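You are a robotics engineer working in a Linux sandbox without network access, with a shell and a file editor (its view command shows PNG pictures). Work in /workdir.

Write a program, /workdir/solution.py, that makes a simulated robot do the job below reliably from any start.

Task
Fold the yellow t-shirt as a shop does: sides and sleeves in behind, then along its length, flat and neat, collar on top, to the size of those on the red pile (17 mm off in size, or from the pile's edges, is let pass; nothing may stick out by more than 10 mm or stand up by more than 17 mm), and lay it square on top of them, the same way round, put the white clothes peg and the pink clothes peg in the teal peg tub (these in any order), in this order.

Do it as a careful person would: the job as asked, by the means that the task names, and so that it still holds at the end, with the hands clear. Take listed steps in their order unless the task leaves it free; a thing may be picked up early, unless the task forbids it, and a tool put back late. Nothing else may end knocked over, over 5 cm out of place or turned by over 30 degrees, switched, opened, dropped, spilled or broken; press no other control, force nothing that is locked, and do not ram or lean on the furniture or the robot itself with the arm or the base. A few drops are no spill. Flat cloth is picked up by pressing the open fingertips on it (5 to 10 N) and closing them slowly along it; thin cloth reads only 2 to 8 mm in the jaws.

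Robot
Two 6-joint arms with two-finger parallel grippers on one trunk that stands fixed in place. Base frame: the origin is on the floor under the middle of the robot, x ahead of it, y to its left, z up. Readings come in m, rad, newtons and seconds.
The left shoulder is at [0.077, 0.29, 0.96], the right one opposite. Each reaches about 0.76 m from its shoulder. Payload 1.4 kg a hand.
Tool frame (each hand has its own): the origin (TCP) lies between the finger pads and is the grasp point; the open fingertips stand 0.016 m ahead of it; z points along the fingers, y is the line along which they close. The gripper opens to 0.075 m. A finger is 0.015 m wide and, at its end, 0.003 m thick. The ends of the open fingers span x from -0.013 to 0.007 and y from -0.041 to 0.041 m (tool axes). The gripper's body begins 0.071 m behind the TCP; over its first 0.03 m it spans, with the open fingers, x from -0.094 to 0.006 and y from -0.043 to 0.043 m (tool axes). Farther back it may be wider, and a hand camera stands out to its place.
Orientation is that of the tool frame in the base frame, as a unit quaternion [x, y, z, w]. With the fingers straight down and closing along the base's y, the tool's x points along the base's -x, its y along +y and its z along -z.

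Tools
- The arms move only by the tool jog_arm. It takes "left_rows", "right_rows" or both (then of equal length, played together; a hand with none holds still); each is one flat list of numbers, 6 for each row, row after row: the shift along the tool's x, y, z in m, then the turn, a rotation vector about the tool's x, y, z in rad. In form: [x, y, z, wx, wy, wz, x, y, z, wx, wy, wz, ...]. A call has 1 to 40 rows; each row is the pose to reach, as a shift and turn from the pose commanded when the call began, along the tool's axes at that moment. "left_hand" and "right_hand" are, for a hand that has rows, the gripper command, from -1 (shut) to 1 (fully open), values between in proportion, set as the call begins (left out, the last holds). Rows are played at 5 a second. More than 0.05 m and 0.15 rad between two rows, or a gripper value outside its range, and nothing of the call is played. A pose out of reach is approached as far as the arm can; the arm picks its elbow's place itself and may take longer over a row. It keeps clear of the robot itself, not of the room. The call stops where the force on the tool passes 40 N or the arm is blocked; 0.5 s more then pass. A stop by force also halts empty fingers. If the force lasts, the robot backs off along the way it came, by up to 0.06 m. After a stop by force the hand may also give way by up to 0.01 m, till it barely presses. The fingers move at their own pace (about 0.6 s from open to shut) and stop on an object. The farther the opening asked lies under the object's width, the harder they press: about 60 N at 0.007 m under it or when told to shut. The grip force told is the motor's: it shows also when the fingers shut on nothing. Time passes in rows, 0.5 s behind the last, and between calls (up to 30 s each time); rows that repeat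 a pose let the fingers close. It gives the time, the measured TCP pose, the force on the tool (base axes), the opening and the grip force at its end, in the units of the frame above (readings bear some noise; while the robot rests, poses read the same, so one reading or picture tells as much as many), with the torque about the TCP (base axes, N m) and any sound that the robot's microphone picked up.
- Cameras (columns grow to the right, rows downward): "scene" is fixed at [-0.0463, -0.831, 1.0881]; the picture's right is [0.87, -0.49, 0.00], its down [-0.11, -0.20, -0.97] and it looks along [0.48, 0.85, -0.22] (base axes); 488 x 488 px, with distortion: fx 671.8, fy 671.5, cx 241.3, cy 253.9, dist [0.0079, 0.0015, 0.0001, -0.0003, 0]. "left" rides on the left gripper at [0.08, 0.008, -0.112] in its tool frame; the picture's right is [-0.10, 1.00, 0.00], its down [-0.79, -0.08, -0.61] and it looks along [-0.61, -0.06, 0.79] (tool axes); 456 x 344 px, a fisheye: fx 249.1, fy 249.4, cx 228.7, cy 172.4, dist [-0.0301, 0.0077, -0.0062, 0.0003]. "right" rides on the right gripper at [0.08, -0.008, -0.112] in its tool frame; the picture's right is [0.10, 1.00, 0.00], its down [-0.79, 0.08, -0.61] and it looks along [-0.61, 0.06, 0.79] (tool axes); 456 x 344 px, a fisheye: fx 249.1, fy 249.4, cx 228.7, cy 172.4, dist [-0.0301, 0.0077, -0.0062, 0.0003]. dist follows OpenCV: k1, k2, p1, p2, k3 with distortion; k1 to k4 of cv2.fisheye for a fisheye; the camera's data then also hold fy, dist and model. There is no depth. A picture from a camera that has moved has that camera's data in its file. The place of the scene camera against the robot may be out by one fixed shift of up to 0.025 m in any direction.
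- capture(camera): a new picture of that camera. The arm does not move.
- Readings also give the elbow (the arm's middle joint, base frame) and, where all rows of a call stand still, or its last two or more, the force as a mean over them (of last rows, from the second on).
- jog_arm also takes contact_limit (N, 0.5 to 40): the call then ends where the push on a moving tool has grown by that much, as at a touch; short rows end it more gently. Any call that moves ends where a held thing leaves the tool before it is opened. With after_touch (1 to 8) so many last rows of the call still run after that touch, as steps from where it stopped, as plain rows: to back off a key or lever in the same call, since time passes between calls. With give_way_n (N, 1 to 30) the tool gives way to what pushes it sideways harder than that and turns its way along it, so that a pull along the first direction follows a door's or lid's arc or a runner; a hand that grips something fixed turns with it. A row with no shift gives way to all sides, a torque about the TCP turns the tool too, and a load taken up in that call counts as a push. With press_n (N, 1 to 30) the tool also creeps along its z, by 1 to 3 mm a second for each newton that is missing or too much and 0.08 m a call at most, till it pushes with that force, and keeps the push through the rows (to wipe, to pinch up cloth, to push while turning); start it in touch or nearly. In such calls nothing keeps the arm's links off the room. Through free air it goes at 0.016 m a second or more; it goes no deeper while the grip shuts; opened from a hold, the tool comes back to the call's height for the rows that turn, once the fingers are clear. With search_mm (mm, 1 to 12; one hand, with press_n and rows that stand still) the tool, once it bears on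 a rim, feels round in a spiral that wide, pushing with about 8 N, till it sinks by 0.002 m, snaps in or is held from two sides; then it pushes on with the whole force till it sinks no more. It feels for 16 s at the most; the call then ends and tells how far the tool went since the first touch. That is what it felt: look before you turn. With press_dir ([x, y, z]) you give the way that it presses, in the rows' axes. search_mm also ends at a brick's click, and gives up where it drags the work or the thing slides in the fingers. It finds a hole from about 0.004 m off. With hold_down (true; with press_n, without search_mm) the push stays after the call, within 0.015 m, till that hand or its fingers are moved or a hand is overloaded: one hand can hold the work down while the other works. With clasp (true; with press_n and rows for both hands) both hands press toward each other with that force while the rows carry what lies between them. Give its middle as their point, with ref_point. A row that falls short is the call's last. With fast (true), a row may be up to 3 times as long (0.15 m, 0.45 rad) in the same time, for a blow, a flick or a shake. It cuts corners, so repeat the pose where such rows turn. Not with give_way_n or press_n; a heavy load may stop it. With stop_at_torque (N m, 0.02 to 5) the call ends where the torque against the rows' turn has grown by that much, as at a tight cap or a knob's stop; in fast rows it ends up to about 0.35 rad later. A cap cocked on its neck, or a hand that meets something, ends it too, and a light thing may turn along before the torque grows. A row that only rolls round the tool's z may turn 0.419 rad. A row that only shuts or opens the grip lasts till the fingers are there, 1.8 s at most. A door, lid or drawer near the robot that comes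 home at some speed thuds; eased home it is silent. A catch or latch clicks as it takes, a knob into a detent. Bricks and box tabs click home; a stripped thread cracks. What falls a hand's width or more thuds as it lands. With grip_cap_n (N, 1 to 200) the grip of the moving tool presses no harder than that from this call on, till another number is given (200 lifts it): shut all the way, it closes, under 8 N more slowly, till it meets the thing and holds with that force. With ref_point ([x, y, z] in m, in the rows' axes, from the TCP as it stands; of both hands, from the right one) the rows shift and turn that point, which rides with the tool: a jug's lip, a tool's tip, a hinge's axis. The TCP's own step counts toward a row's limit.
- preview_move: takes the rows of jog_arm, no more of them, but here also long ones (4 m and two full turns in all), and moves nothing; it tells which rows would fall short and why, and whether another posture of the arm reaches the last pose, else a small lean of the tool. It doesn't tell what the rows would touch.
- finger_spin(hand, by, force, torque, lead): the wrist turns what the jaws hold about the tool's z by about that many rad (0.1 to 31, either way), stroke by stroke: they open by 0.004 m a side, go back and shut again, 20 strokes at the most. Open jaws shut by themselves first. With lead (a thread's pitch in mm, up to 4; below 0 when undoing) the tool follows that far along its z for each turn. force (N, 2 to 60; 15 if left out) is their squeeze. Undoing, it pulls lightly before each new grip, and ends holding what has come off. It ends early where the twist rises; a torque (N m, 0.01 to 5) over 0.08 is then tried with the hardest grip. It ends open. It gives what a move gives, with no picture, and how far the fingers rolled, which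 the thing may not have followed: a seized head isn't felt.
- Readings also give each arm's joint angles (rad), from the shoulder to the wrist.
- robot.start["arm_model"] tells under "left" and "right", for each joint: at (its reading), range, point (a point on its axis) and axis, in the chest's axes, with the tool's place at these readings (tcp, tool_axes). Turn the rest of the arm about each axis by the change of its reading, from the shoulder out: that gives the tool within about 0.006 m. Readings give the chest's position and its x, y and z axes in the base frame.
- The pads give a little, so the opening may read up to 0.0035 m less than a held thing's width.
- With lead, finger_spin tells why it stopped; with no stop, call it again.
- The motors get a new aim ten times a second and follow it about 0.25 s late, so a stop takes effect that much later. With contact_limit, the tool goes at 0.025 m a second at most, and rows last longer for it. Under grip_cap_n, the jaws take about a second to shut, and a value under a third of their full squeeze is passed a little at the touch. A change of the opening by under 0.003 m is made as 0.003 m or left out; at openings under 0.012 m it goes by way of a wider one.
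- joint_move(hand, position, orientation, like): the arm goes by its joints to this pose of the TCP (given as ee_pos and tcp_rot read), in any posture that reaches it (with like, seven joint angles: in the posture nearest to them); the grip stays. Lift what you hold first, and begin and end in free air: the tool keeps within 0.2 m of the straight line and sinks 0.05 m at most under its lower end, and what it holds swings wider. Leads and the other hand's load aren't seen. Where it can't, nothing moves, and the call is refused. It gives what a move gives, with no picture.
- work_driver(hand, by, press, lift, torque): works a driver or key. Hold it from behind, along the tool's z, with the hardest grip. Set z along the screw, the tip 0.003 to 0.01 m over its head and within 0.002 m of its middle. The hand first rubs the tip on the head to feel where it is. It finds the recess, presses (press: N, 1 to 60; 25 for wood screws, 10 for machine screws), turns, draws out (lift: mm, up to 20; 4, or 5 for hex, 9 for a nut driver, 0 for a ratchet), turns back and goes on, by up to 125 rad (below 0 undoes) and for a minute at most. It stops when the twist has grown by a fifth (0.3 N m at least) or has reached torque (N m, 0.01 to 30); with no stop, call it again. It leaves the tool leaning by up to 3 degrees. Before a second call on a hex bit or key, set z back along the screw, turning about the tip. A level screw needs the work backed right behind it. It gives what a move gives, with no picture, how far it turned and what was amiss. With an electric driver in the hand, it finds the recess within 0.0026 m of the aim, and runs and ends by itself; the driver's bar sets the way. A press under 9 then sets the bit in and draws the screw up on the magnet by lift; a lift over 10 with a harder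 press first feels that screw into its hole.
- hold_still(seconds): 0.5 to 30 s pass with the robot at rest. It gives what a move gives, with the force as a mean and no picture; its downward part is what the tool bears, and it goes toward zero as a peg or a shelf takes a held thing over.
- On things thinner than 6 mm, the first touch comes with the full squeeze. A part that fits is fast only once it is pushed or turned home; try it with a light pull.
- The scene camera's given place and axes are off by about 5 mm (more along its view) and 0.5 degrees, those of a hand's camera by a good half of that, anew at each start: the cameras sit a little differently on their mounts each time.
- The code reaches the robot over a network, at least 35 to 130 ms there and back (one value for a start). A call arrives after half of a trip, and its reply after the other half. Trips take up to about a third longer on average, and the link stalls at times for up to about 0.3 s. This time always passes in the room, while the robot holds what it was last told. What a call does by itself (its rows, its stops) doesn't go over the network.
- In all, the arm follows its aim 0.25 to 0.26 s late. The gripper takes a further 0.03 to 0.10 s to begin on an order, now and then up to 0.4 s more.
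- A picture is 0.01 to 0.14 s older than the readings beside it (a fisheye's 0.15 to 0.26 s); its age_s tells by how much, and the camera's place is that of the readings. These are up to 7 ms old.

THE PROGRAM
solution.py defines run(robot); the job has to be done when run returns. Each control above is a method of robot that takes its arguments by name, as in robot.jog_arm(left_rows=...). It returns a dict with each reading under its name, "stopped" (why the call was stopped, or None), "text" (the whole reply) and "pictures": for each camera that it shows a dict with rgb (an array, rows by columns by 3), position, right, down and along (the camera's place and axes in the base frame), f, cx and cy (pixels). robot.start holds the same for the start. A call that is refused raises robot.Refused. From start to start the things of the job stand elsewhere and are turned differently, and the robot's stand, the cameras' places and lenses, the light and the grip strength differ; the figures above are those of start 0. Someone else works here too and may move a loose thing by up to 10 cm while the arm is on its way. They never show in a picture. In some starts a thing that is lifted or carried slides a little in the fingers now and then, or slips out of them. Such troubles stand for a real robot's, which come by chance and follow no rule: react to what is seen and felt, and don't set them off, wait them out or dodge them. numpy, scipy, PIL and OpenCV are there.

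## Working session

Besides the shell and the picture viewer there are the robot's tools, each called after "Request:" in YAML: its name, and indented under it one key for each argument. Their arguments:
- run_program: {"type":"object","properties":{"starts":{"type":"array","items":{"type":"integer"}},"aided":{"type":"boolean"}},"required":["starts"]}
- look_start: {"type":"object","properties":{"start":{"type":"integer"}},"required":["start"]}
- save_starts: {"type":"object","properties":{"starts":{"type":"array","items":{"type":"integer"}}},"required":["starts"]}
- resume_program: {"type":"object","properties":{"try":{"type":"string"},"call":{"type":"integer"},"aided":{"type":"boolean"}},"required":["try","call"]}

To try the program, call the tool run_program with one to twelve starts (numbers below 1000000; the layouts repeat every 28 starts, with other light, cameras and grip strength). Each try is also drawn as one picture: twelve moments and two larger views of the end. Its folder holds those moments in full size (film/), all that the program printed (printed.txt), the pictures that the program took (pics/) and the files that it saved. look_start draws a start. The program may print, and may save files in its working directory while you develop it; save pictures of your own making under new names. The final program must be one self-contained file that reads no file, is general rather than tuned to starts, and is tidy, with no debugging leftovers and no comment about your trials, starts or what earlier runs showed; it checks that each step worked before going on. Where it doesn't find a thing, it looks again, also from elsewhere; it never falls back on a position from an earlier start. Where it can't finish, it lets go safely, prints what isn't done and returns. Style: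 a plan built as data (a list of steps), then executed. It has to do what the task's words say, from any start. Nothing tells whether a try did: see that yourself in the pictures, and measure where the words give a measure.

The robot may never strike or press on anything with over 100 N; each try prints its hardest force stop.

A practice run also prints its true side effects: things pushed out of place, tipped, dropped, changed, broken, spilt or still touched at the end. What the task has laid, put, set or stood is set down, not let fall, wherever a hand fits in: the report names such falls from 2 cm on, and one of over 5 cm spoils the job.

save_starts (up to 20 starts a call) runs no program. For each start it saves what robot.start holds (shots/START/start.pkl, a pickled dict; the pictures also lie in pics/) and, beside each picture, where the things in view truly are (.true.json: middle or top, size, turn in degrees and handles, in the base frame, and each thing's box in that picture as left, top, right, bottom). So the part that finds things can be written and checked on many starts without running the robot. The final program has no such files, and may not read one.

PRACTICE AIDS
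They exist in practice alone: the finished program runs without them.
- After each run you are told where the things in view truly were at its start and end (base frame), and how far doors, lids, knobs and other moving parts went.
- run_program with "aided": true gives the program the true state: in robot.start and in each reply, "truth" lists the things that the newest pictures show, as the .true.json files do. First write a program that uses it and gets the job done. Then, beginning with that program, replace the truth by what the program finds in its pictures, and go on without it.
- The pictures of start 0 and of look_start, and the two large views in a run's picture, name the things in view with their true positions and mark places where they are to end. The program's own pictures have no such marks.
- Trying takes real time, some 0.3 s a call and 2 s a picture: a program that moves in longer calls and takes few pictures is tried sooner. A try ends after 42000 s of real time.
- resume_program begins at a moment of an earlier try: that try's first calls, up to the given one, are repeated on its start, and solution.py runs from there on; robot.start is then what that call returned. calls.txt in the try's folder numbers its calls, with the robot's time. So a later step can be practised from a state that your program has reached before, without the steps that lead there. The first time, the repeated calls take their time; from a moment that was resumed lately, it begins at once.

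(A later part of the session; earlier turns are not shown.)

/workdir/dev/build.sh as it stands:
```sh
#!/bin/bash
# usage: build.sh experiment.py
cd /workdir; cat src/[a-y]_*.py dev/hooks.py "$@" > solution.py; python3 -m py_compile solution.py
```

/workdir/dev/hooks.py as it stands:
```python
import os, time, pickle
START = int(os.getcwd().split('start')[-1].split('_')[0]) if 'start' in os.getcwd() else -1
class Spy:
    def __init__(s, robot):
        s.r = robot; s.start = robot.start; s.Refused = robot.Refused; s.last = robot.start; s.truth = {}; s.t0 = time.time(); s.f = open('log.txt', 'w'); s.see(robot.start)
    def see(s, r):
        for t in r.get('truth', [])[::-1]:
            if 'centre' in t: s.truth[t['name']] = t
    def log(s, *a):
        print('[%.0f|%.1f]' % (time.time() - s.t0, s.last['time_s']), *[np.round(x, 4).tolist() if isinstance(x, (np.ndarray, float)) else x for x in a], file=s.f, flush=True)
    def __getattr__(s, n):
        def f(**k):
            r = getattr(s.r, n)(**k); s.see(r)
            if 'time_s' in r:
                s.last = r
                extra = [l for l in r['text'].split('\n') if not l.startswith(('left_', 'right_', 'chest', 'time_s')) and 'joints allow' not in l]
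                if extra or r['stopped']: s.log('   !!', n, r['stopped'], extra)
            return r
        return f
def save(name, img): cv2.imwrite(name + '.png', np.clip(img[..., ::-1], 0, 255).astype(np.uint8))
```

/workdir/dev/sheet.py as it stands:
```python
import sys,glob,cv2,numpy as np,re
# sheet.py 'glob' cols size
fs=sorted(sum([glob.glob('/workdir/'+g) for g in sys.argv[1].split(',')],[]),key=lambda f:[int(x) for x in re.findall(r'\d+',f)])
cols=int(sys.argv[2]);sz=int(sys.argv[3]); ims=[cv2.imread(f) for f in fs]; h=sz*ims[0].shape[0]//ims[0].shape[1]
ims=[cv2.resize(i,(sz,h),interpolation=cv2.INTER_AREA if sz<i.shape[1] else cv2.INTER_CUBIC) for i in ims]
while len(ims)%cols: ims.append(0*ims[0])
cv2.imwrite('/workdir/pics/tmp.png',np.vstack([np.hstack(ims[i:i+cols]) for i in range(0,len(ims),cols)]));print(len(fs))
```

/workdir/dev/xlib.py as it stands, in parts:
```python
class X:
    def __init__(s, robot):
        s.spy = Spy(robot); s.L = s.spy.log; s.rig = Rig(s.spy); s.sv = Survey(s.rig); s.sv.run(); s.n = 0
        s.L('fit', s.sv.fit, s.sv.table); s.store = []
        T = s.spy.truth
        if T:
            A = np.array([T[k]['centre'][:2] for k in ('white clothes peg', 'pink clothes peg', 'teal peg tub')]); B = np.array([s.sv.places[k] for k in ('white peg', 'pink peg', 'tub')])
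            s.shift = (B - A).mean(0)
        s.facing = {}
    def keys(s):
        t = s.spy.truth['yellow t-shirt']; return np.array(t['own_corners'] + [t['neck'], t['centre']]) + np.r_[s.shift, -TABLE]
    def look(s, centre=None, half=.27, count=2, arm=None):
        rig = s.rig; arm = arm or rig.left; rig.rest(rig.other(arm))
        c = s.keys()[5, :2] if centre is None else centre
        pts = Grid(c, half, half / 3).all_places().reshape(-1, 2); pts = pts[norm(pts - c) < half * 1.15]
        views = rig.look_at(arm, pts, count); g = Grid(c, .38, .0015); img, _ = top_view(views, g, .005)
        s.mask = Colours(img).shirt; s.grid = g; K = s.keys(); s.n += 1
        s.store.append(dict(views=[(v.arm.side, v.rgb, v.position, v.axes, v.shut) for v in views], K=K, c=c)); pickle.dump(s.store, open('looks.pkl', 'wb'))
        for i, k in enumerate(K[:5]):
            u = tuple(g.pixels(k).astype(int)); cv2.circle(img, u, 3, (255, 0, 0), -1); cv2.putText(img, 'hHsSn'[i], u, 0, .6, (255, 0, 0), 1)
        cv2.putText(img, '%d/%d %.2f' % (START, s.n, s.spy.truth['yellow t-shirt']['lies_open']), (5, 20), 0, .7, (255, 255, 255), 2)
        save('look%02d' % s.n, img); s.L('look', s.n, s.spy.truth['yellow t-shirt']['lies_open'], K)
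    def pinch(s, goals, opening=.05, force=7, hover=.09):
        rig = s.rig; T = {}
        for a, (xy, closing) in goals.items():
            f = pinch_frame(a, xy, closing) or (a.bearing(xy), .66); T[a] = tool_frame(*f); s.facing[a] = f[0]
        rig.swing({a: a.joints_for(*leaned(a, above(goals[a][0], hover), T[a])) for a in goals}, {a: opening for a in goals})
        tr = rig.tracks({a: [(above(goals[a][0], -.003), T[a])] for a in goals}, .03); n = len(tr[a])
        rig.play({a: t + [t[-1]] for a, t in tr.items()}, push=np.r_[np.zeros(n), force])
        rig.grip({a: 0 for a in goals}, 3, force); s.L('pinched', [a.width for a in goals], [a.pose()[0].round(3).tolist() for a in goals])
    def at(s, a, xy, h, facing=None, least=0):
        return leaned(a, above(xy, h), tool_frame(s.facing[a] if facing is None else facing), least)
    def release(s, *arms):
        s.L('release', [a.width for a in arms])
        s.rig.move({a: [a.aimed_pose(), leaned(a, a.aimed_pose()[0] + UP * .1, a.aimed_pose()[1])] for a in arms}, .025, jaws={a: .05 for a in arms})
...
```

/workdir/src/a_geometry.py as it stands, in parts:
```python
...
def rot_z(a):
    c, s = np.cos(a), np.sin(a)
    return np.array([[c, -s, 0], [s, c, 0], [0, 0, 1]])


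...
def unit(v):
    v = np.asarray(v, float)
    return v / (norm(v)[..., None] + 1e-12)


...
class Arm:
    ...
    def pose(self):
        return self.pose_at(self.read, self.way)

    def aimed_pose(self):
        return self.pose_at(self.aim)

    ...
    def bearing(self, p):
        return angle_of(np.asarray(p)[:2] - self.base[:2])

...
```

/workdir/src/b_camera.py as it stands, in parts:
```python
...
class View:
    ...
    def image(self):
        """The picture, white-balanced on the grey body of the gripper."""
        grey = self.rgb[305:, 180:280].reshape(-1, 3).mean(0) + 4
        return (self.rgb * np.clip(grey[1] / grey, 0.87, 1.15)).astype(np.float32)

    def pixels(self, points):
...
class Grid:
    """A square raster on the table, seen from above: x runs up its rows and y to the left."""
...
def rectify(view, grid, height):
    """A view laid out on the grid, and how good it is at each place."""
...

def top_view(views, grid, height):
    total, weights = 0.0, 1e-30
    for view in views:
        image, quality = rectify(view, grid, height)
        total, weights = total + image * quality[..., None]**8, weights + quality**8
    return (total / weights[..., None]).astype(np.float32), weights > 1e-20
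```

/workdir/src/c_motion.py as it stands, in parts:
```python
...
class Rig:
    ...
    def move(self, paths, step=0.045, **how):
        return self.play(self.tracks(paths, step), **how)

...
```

View /workdir/pics/tmp.png

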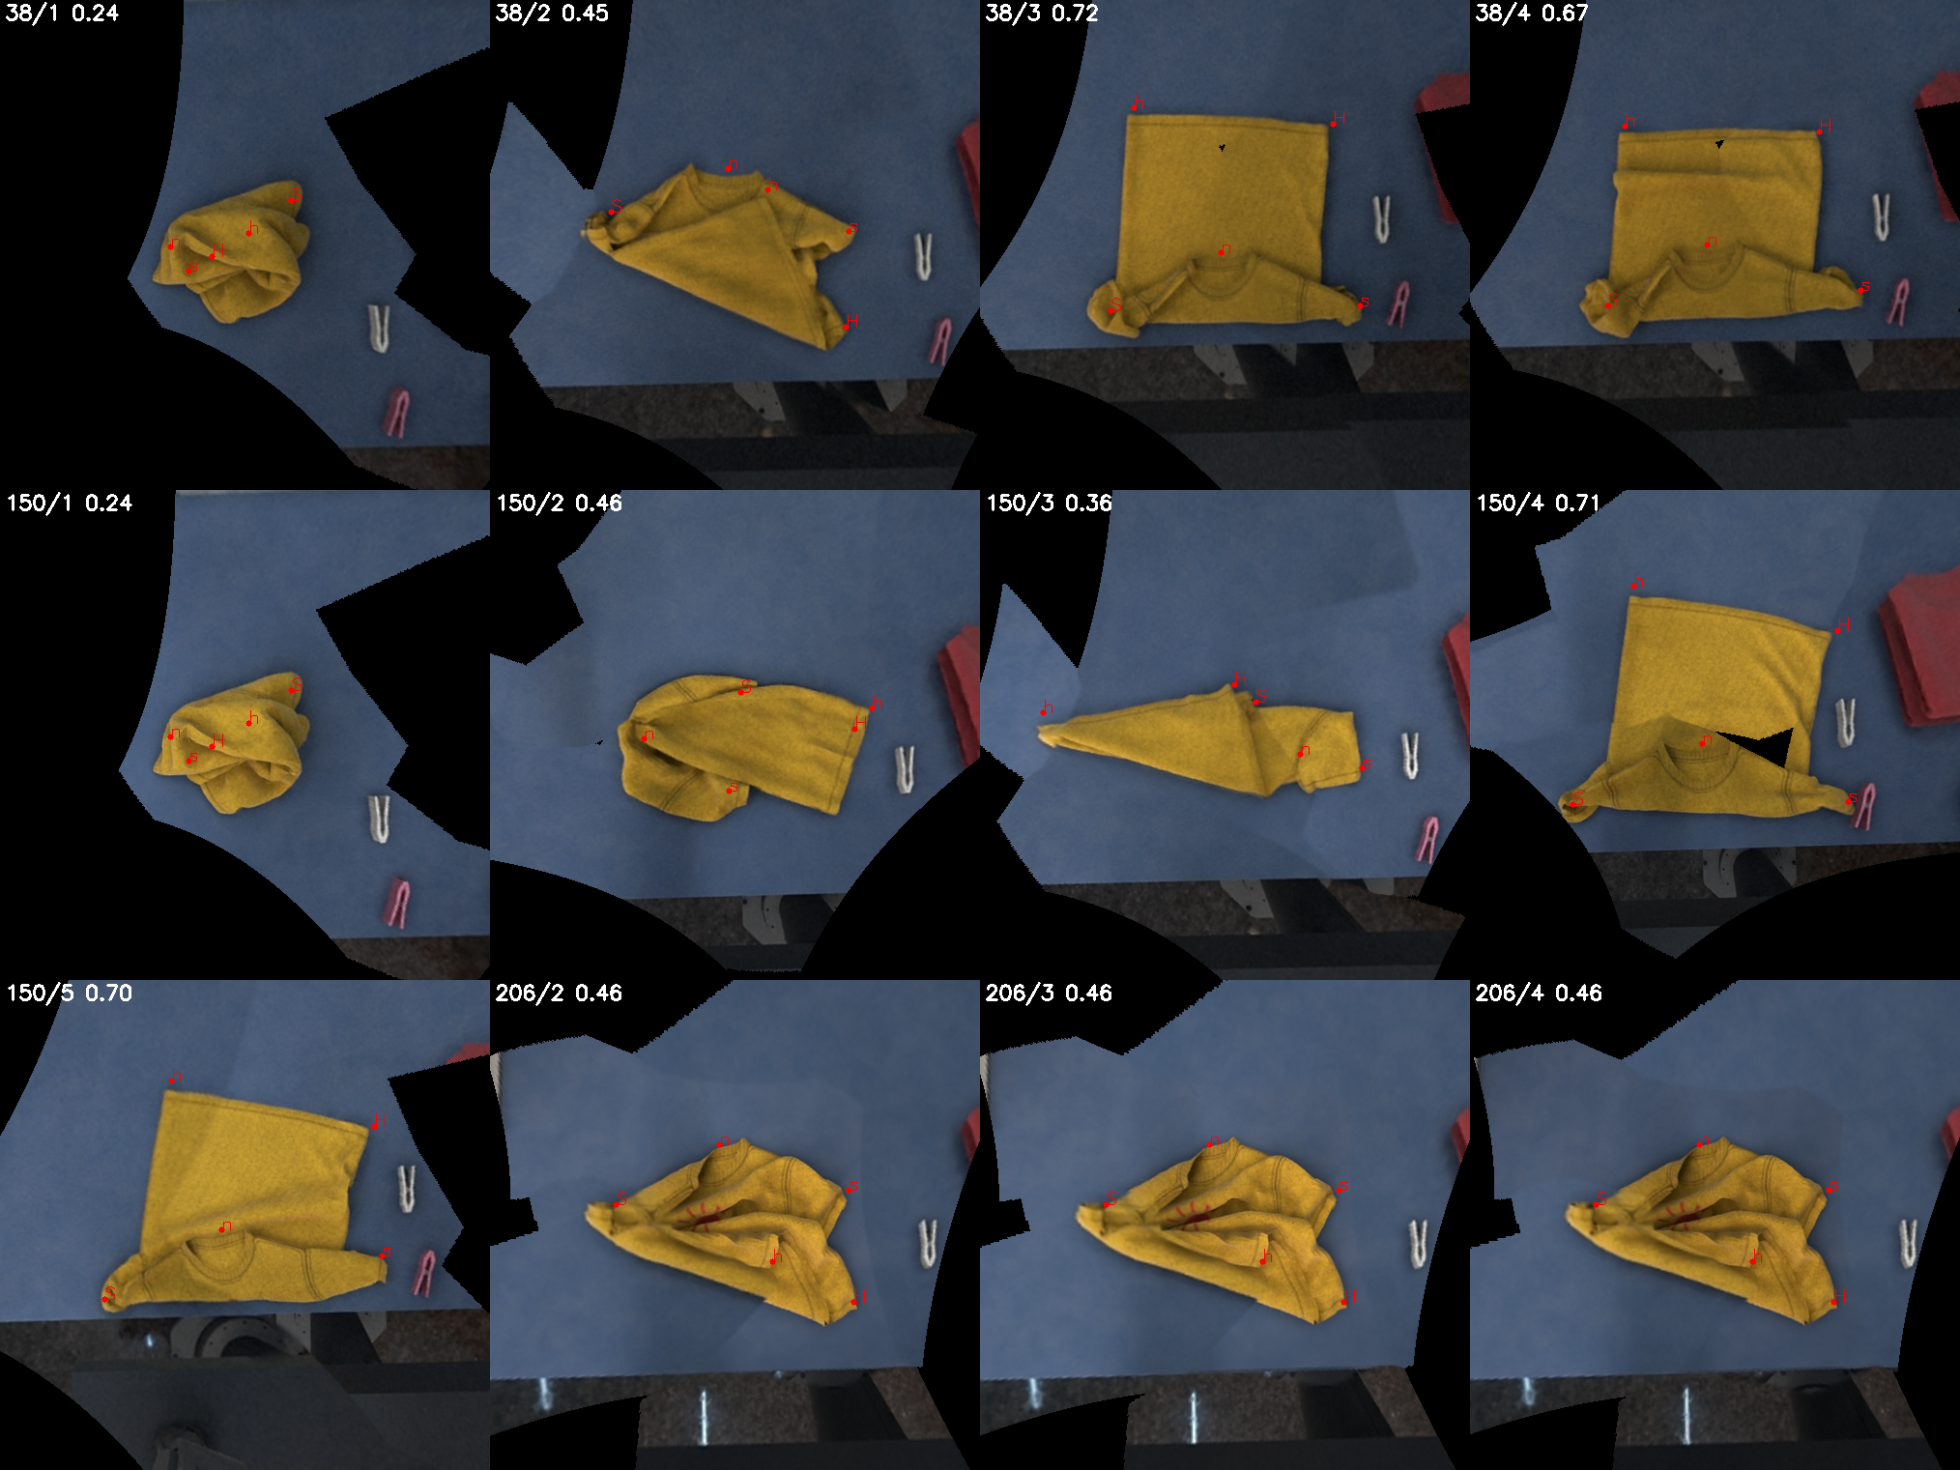

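```bash
cd /workdir
python3 dev/sheet.py 'runs/007_start10/look02.png,runs/007_start66/look0[23].png,runs/007_start94/look02.png,runs/007_start122/look0[23].png,runs/007_start178/look02.png,runs/007_start234/look0[234].png,runs/007_start262/look02.png,runs/007_start290/look02.png,runs/007_start318/look0[234].png' 5 390
```

```text
15
```

View /workdir/pics/tmp.png

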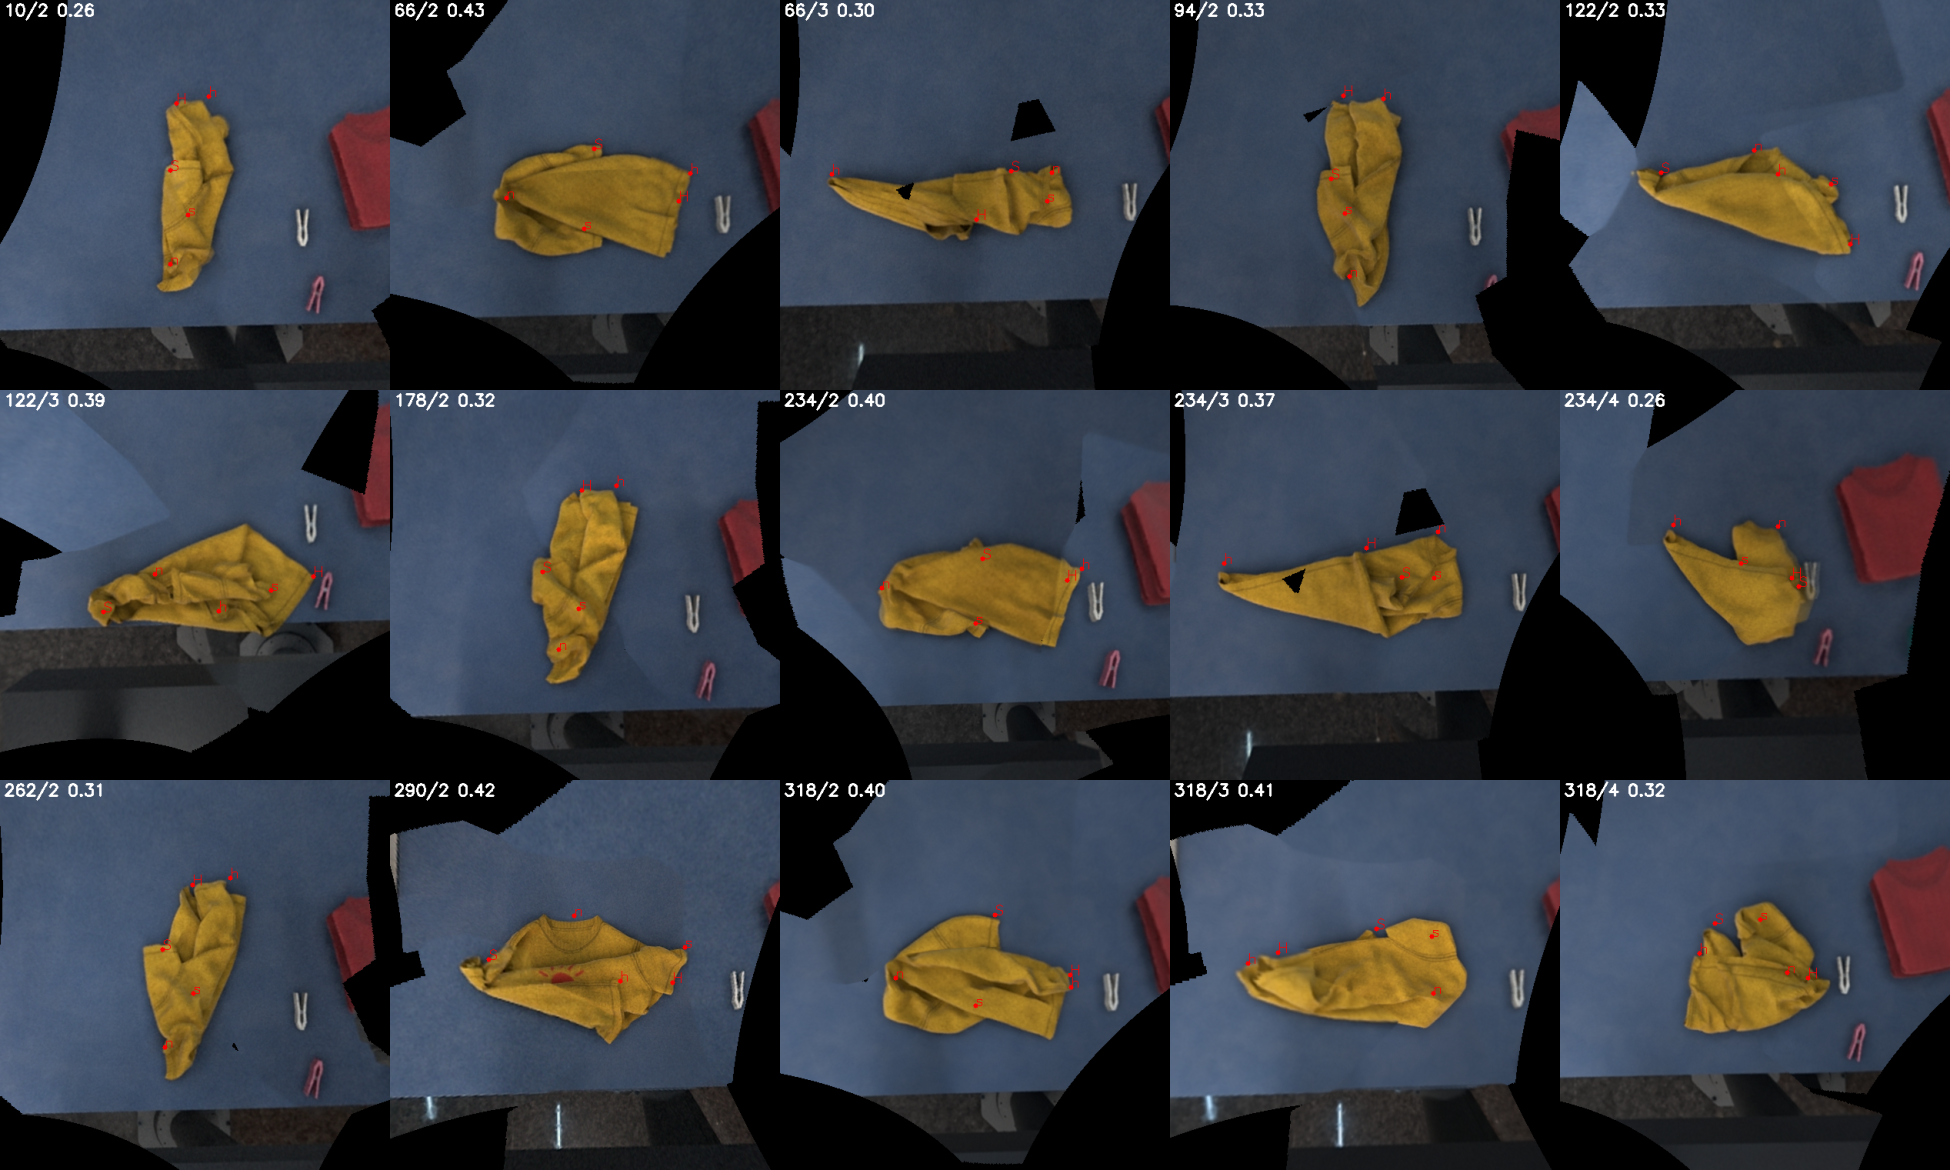

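```bash
cd /workdir; grep 'look' runs/007_start150/log.txt | cut -c1-40; grep -n -E ' 1(5[89]|6[0-3])\.' runs/007_start150/calls.txt; grep -E ' 14[5-8]\.' runs/007_start38/calls.txt
python3 - <<'E'
import re
s=open('src/b_camera.py').read()
s=s.replace('''        """The picture, white-balanced on the grey body of the gripper."""
        grey = self.rgb[305:, 180:280].reshape(-1, 3).mean(0) + 4
        return (self.rgb * np.clip(grey[1] / grey, 0.87, 1.15)).astype(np.float32)
''','''        """The picture, white-balanced on the grey body of the gripper."""
        grey = self.rgb[305:, 180:280].reshape(-1, 3).mean(0) + 4
        return (self.rgb * np.clip(grey[1] / grey, 0.87, 1.15)).astype(np.float32)
''')
s=s[:s.index('def top_view')]+'''def top_view(views, grid, height):
    """The views merged on the grid with their exposures matched, and where any of them sees."""
    merged, weights = np.zeros((grid.size, grid.size, 3)), np.zeros((grid.size, grid.size))
    for view in views:
        image, quality = rectify(view, grid, height)
        shared = (quality > 0.3) & (weights > 0.3**10)
        if shared.sum() > 200:
            image *= np.median(merged[shared].sum(1) / (image[shared].sum(1) + 1))
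        weights += quality**10
        merged += (image - merged) * (quality**10 / (weights + 1e-40))[..., None]
    return merged.astype(np.float32), weights > 1e-20


'''
open('src/b_camera.py','w').write(s)
s=open('dev/hooks.py').read()
s=s.replace("s.r = robot; s.start = robot.start; s.Refused = robot.Refused; s.last = robot.start;","""s.r = robot; s.start = robot.start; s.Refused = robot.Refused; s.calls = 0
        if 'arm_model' not in s.start or s.start.get('time_s', 1) > 0:
            s.start = robot.hold_still(seconds=.5); s.start['pictures'] = {c: robot.capture(camera=c)['pictures'][c] for c in ('left', 'right')}; s.calls = 3
        s.last = s.start;""").replace("r = getattr(s.r, n)(**k); s.see(r)","r = getattr(s.r, n)(**k); s.see(r); s.calls += 1").replace("'[%.0f|%.1f]' % (time.time() - s.t0, s.last['time_s'])","'[%.0f|%.0f|c%d]' % (time.time() - s.t0, s.last['time_s'], s.calls)").replace("'chest', 'time_s')","'chest', 'time_s', 'stops so')").replace("np.round(x, 4)","np.round(x, 4 if isinstance(x, float) else 3)")
open('dev/hooks.py','w').write(s)
s=open('dev/xlib.py').read()
s=s.replace("""            s.shift = (B - A).mean(0)
""","""            s.turn = np.mean([a.error[0] for a in s.rig.arms]); s.shift = (B - A @ rot_z(s.turn)[:2, :2].T).mean(0)
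""").replace("[t['neck'], t['centre']]) + np.r_","[t['neck'], t['centre']]) @ rot_z(s.turn).T + np.r_").replace("Grid(c, half, half / 3)","Grid(c, half, half / 5)").replace("half=.27, count=2","half=.27, count=3")
s=s.replace("s.L('fit',","s.L(os.getcwd(), time.time(), 'fit',")
open('dev/xlib.py','w').write(s)
E
cat > dev/x3.py <<'E'
def run(robot):
    x = X(robot); rig = x.rig; l, r = rig.arms
    x.look()
    K = x.keys(); u = unit(K[0, :2] - K[1, :2]); v = unit(K[4, :2] - K[:2, :2].mean(0))
    x.pinch({l: (K[0, :2] - u * .018 + v * .012, u), r: (K[1, :2] + u * .018 + v * .012, u)}, opening=.035)
    y = .15
    both = lambda X, h, w=.27: {a: x.at(a, (X, y + a.sign * w / 2), h, a.bearing((X, y + a.sign * w / 2)) * .5) for a in rig.arms}
    def go(ps, step): rig.move({a: [p[a] for p in ps] for a in rig.arms}, step)
    go([{a: x.at(a, a.aimed_pose()[0], .12) for a in rig.arms}, both(.48, .3), both(.42, .48, .285)], .07)
    x.spy.capture(camera='scene'); x.L('hang2', x.keys(), l.width, r.width, l.pose()[0], r.pose()[0])
    go([both(.3, .44, .28), both(.26, .40, .28)] + [both(.26 + .39 * t, .36 * (1 - t) + .015, .275) for t in np.linspace(0, 1, 5)], .05)
    x.release(l, r); x.look(); x.look(count=5)
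E
bash dev/build.sh dev/xlib.py dev/x3.py
```

```text
[91|99.4] look 1 0.24 [[0.5557, 0.1404, 
[303|116.7] look 2 0.46 [[0.5027, -0.011
[457|136.4] look 3 0.36 [[0.4737, 0.5084
[702|161.5] look 4 0.71 [[0.6177, 0.2664
[996|187.6] look 5 0.7 [[0.5757, 0.3034,
121:121 158.1 s jog_arm
122:122 159.9 s jog_arm
123:123 159.9 s capture
124:124 161.5 s jog_arm
125:125 161.6 s capture
110 145.3 s jog_arm
111 145.4 s capture
112 147.2 s jog_arm
113 147.3 s capture
```

```bash
cd /workdir && ls -R src dev | head -60 && wc -l src/* dev/*.py && cat dev/build.sh
```

```text
dev:
ba.py
ba2.py
build.sh
cal0.pkl
cal13.pkl
cal7.pkl
cal9.pkl
cam.py
feat.py
hooks.py
kin.py
sheet.py
stiff.py
summ.py
x1.py
x2.py
x3.py
xlib.py

src:
a_geometry.py
b_camera.py
c_motion.py
d_survey.py
e_hands.py
  205 src/a_geometry.py
  138 src/b_camera.py
  165 src/c_motion.py
  188 src/d_survey.py
   24 src/e_hands.py
   80 dev/ba.py
   30 dev/ba2.py
   28 dev/cam.py
   68 dev/feat.py
   23 dev/hooks.py
   27 dev/kin.py
    7 dev/sheet.py
   15 dev/stiff.py
   13 dev/summ.py
   21 dev/x1.py
   20 dev/x2.py
   12 dev/x3.py
   54 dev/xlib.py
 1118 total
#!/bin/bash
# usage: build.sh experiment.py
cd /workdir; cat src/[a-y]_*.py dev/hooks.py "$@" > solution.py; python3 -m py_compile solution.py
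```

```bash
cd /workdir && cat src/a_geometry.py src/b_camera.py
```

```text
"""Spreads, folds and stacks a t-shirt, then puts two clothes pegs into their tub."""

import cv2
import numpy as np
from scipy import ndimage
from scipy.spatial import cKDTree
from scipy.spatial.transform import Rotation

cv2.setNumThreads(1)


class Trouble(Exception):
    """A step could not be done."""


# ---------------------------------------------------------------- geometry

TABLE = 0.74
UP = np.array([0.0, 0.0, 1.0])


def rot_x(a):
    c, s = np.cos(a), np.sin(a)
    return np.array([[1, 0, 0], [0, c, -s], [0, s, c]])


def rot_y(a):
    c, s = np.cos(a), np.sin(a)
    return np.array([[c, 0, s], [0, 1, 0], [-s, 0, c]])


def rot_z(a):
    c, s = np.cos(a), np.sin(a)
    return np.array([[c, -s, 0], [s, c, 0], [0, 0, 1]])


def rot_of(vector):
    return cv2.Rodrigues(np.asarray(vector, float))[0]


def turn_of(matrix):
    return Rotation.from_matrix(matrix).as_rotvec()


def norm(v):
    return np.linalg.norm(v, axis=-1)


def unit(v):
    v = np.asarray(v, float)
    return v / (norm(v)[..., None] + 1e-12)


def heading(angle):
    return np.array([np.cos(angle), np.sin(angle)])


def angle_of(v):
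    return np.arctan2(v[1], v[0])


def left_of(v):
    return np.array([-v[1], v[0]])


def wrap(angle, period=2 * np.pi):
    return (angle + period / 2) % period - period / 2


def above(xy, height):
    return np.array([xy[0], xy[1], TABLE + height])


def on_plane(xy, height):
    xy = np.asarray(xy, float)
    return np.concatenate([xy, np.full(xy.shape[:-1] + (1,), TABLE + height)], -1)


# ---------------------------------------------------------------- kinematics
# Poses are those of the point between the fingertips.

BASES = {"left": np.array([0.06, 0.3, 0.96]), "right": np.array([0.06, -0.3, 0.96])}
SHOULDER, UPPER_ARM, FOREARM, FOREARM_BEND, WRIST = 0.02, 0.264, 0.2522, -0.2401, 0.074
TIP_AHEAD = 0.016
TIP = np.array([0.044, 0.0, 0.1663 + TIP_AHEAD])
JOINT_LOW = np.array([-2.4, -1.0, 0.45, -1.49, -1.45, -2.0])
JOINT_HIGH = np.array([2.4, 2.0, 2.95, 1.49, 1.45, 2.0])
JOINT_LAG = np.array([0.004, 0.011, 0.010, 0.008, 0.008, 0.007])
JOINT_STIFFNESS = np.array([80.0, 80.0, 80.0, 10.0, 10.0, 10.0])
LINK_MASSES = np.array([1.2, 0.9, 0.45, 0.35, 0.7])
JAW_OPEN = 0.075


def skeleton(base, q):
    """Points on the six joint axes, the axes, and the tool's orientation."""
    swing = rot_z(q[0])
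    pitch = q[1] + q[2] + q[3]
    points = [base, base + SHOULDER * swing[:, 0]]
    for length, a in ((UPPER_ARM, q[1]), (FOREARM, q[1] + q[2] + FOREARM_BEND), (WRIST, pitch), (0, 0)):
        points.append(points[-1] + length * (np.sin(a) * swing[:, 0] + np.cos(a) * UP))
    wrist = swing @ rot_y(pitch)
    tool = wrist @ rot_x(q[4]) @ rot_z(q[5])
    return np.array(points), np.array([UP, *[swing[:, 1]] * 3, wrist[:, 0], tool[:, 2]]), tool


def forward(base, q):
    points, _, tool = skeleton(base, q)
    return points[5] + tool @ TIP, tool


def inverse(base, p, tool):
    """Joint angles for a pose; the elbow is straight where it is out of reach."""
    wrist = p - tool @ TIP - base
    swing = np.arctan2(wrist[1], wrist[0])
    m = rot_z(-swing) @ tool
    pitch = np.arctan2(m[0, 2], m[2, 2]) % (2 * np.pi)
    x = np.hypot(wrist[0], wrist[1]) - SHOULDER - WRIST * np.sin(pitch)
    z = wrist[2] - WRIST * np.cos(pitch)
    elbow = np.arccos(np.clip((x * x + z * z - UPPER_ARM**2 - FOREARM**2) / (2 * UPPER_ARM * FOREARM), -1, 1))
    lift = np.arctan2(x, z) - np.arctan2(FOREARM * np.sin(elbow), UPPER_ARM + FOREARM * np.cos(elbow))
    elbow -= FOREARM_BEND
    return np.array([swing, lift, elbow, pitch - lift - elbow,
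                     np.arcsin(np.clip(-m[1, 2], -1, 1)), np.arctan2(m[1, 0], m[1, 1])])


def gravity_load(points, axes, tool):
    centres = np.array([(points[1] + points[2]) / 2, (points[2] + points[3]) / 2, points[4] + 0.03 * axes[4],
                        points[4], points[4] + 0.08 * tool[:, 2]])
    load = np.zeros(6)
    for j in range(1, 5):
        lever = LINK_MASSES[j - 1:] @ (centres[j - 1:] - points[j])
        load[j] = 9.81 * (lever[0] * axes[j][1] - lever[1] * axes[j][0])
    return load


def tool_frame(facing, lean=0.0, roll=0.0):
    """Fingers down, leaning by `lean` toward the direction `facing`; unrolled, they close across it."""
    return rot_z(facing) @ rot_y(np.pi - lean) @ rot_z(roll)


class Arm:
    """One arm: its calibration, and where it has been told to go."""

    # joint offsets, camera shift, camera turn, sag, backlash, base shift
    ERROR_SPREAD = np.r_[[0.02] * 3, [0.05] * 3, [0.004] * 3, [0.006] * 3, [0.002] * 4, [0.002] * 6, [0.004] * 3]

    def __init__(self, side, start):
        self.side = side
        self.sign = 1 if side == "left" else -1
        self.base = BASES[side]
        self.error = np.zeros(len(self.ERROR_SPREAD))
        self.way = np.zeros(6)
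        self.jaw = JAW_OPEN
        self.in_step = False
        self.update(start)
        self.aim = self.read.copy()
        self.command = self.read.copy()
        picture = start["pictures"][side]
        p, tool = forward(self.base, self.read)
        self.lens = Lens(picture)
        self.mount = tool.T @ (np.array(picture["position"]) - p), tool.T @ camera_axes(picture)

    def update(self, reply):
        j = reply[self.side + "_joint angles"]
        s = -self.sign
        self.read = np.array([s * j[0], j[1], j[3], j[4], s * (j[5] - np.pi / 2), s * j[6]])
        self.width = reply[self.side + "_grip_width"]

    def joint_error(self, q):
        sag = np.r_[0, self.error[12:16], 0]
        return self.error[:6] + sag * gravity_load(*skeleton(self.base, q))

    def pose_at(self, q, way=0.0):
        """The true pose that goes with the readings q."""
        return forward(self.base + self.error[22:25], q + self.joint_error(q) + self.error[16:22] * way)

    def pose(self):
        return self.pose_at(self.read, self.way)

    def aimed_pose(self):
        return self.pose_at(self.aim)

    def joints_for(self, p, tool):
        q = inverse(self.base + self.error[22:25], p, tool)
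        return q - self.joint_error(q)

    def slack(self, p, tool):
        """How far the tightest joint is from its limit at this pose."""
        q = inverse(self.base, p, tool) - self.error[:6]
        return min((q - JOINT_LOW).min(), (JOINT_HIGH - q).min())

    def camera_at(self, q, way=0.0):
        p, tool = self.pose_at(q, way)
        return p + tool @ (self.mount[0] + self.error[6:9]), tool @ rot_of(self.error[9:12]) @ self.mount[1]

    def bearing(self, p):
        return angle_of(np.asarray(p)[:2] - self.base[:2])

    def distance(self, p):
        return norm(np.asarray(p)[..., :2] - self.base[:2])

    def rest_joints(self):
        return np.array([0.9 * self.sign, -0.3, 1.5, 1.4, 0.0, 0.0])


# ---------------------------------------------------------------- pictures

HAND_OUTLINE_SHUT = np.array([(230, 122), (268, 175), (302, 228), (308, 248), (356, 244), (370, 300), (325, 344),
                              (140, 344), (118, 295), (126, 240), (160, 236), (195, 170)])
HAND_OUTLINE_OPEN = np.array([(165, 130), (184, 145), (186, 258), (228, 258), (232, 234), (285, 230), (281, 130),
                              (298, 120), (330, 160), (375, 200), (408, 245), (365, 305), (325, 344), (150, 344),
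                              (105, 295), (68, 245)])


def camera_axes(picture):
    u, _, v = np.linalg.svd(np.array([picture["right"], picture["down"], picture["along"]], float).T)
    return u @ v


def clear_pixels(side, shut):
    """The part of a hand camera's picture that its own gripper does not cover."""
    mask = np.zeros((344, 456), np.uint8)
    cv2.circle(mask, (228, 172), 250, 1, -1)
    cv2.rectangle(mask, (0, 0), (455, 343), 0, 5)
    cv2.fillPoly(mask, [HAND_OUTLINE_SHUT if shut else HAND_OUTLINE_OPEN], 0)
    return (mask if side == "left" else mask[:, ::-1]) > 0


class Lens:
    """A fisheye lens."""

    def __init__(self, picture):
        self.focal = np.array([picture["f"], picture["fy"]], float)
        self.centre = np.array([picture["cx"], picture["cy"]], float)
        self.k = np.array(picture["dist"], float)

    def stretch(self, angle):
        t, k = angle * angle, self.k
        return 1 + t * (k[0] + t * (k[1] + t * (k[2] + t * k[3])))

    def pixels(self, local):
        r = np.hypot(local[..., 0], local[..., 1]) + 1e-12
        angle = np.minimum(np.arctan2(r, local[..., 2]), 1.4)
        return local[..., :2] * (angle * self.stretch(angle) / r)[..., None] * self.focal + self.centre

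    def rays(self, pixels):
        xy = (np.asarray(pixels, float) - self.centre) / self.focal
        angle = r = norm(xy) + 1e-12
        for _ in range(5):
            angle = r / self.stretch(angle)
        return np.concatenate([xy * (np.sin(angle) / r)[..., None], np.cos(angle)[..., None]], -1)


class Colours:
    """Masks of the things' colours in a white-balanced image."""

    def __init__(self, image):
        self.smooth = cv2.GaussianBlur(image, (0, 0), 0.7) + 4
        red = np.log(self.smooth[..., 0] / self.smooth[..., 1])
        blue = np.log(self.smooth[..., 2] / self.smooth[..., 1])
        light = self.smooth.mean(2)
        self.table = (blue - red > 0.3) & (blue > 0.12) & (red < -0.08) & (red > -0.42) & (light > 30)
        level = np.median(light[self.table]) if self.table.any() else 110
        self.shirt = (blue < -0.4) & (red > 0.02) & (red < 0.12 - 0.26 * blue)
        self.things = {"white peg": (light > 1.3 * level) & (abs(red) < 0.13) & (abs(blue) < 0.15),
                       "pink peg": (red > 0.12) & (blue > 0.08),
                       "tub": red < -0.55,
                       "pile": (red > 0.27) & (blue > -0.04)}


class View:
    """A hand camera's picture, placed by the arm's present calibration."""

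    def __init__(self, arm, rgb):
        self.arm, self.rgb, self.lens = arm, rgb, arm.lens
        self.q, self.way, self.shut = arm.read.copy(), arm.way.copy(), arm.width < 0.03
        self.nudge = np.zeros(6)
        self.place()

    def place(self):
        position, axes = self.arm.camera_at(self.q, self.way)
        self.position, self.axes = position + self.nudge[:3], rot_of(self.nudge[3:]) @ axes

    def clear(self):
        return clear_pixels(self.arm.side, self.shut)

    def image(self):
        """The picture, white-balanced on the grey body of the gripper."""
        grey = self.rgb[305:, 180:280].reshape(-1, 3).mean(0) + 4
        return (self.rgb * np.clip(grey[1] / grey, 0.87, 1.15)).astype(np.float32)

    def pixels(self, points):
        return self.lens.pixels((points - self.position) @ self.axes)

    def ground(self, pixels, height=0.0):
        rays = self.lens.rays(pixels) @ self.axes.T
        reach = (TABLE + height - self.position[2]) / np.minimum(rays[..., 2], -1e-3)
        return self.position[:2] + rays[..., :2] * reach[..., None]


class Grid:
    """A square raster on the table, seen from above: x runs up its rows and y to the left."""

    def __init__(self, centre, half, cell):
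        self.centre, self.cell, self.size = np.asarray(centre, float)[:2], cell, 2 * int(half / cell) + 1

    def places(self, pixels):
        return self.centre - (np.asarray(pixels, float)[..., ::-1] - self.size // 2) * self.cell

    def pixels(self, places):
        return ((self.centre - np.asarray(places)[..., :2]) / self.cell + self.size // 2)[..., ::-1]

    def all_places(self):
        return self.places(np.stack(np.meshgrid(np.arange(self.size), np.arange(self.size)), -1))

    def sample(self, raster, places):
        at = np.clip(np.round(self.pixels(places)).astype(int), 0, self.size - 1)
        return raster[at[..., 1], at[..., 0]]


def rectify(view, grid, height):
    """A view laid out on the grid, and how good it is at each place."""
    points = on_plane(grid.all_places(), height)
    at = view.pixels(points).astype(np.float32)
    inside = np.minimum(cv2.distanceTransform(view.clear().astype(np.uint8), cv2.DIST_L2, 3) / 10, 1)
    offset = view.position - points
    quality = cv2.remap(inside, at, None, cv2.INTER_LINEAR) * offset[..., 2]**2 / norm(offset)**3
    return cv2.remap(view.image(), at, None, cv2.INTER_CUBIC).clip(0), quality


def top_view(views, grid, height):
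    """The views merged on the grid with their exposures matched, and where any of them sees."""
    merged, weights = np.zeros((grid.size, grid.size, 3)), np.zeros((grid.size, grid.size))
    for view in views:
        image, quality = rectify(view, grid, height)
        shared = (quality > 0.3) & (weights > 0.3**10)
        if shared.sum() > 200:
            image *= np.median(merged[shared].sum(1) / (image[shared].sum(1) + 1))
        weights += quality**10
        merged += (image - merged) * (quality**10 / (weights + 1e-40))[..., None]
    return merged.astype(np.float32), weights > 1e-20
```

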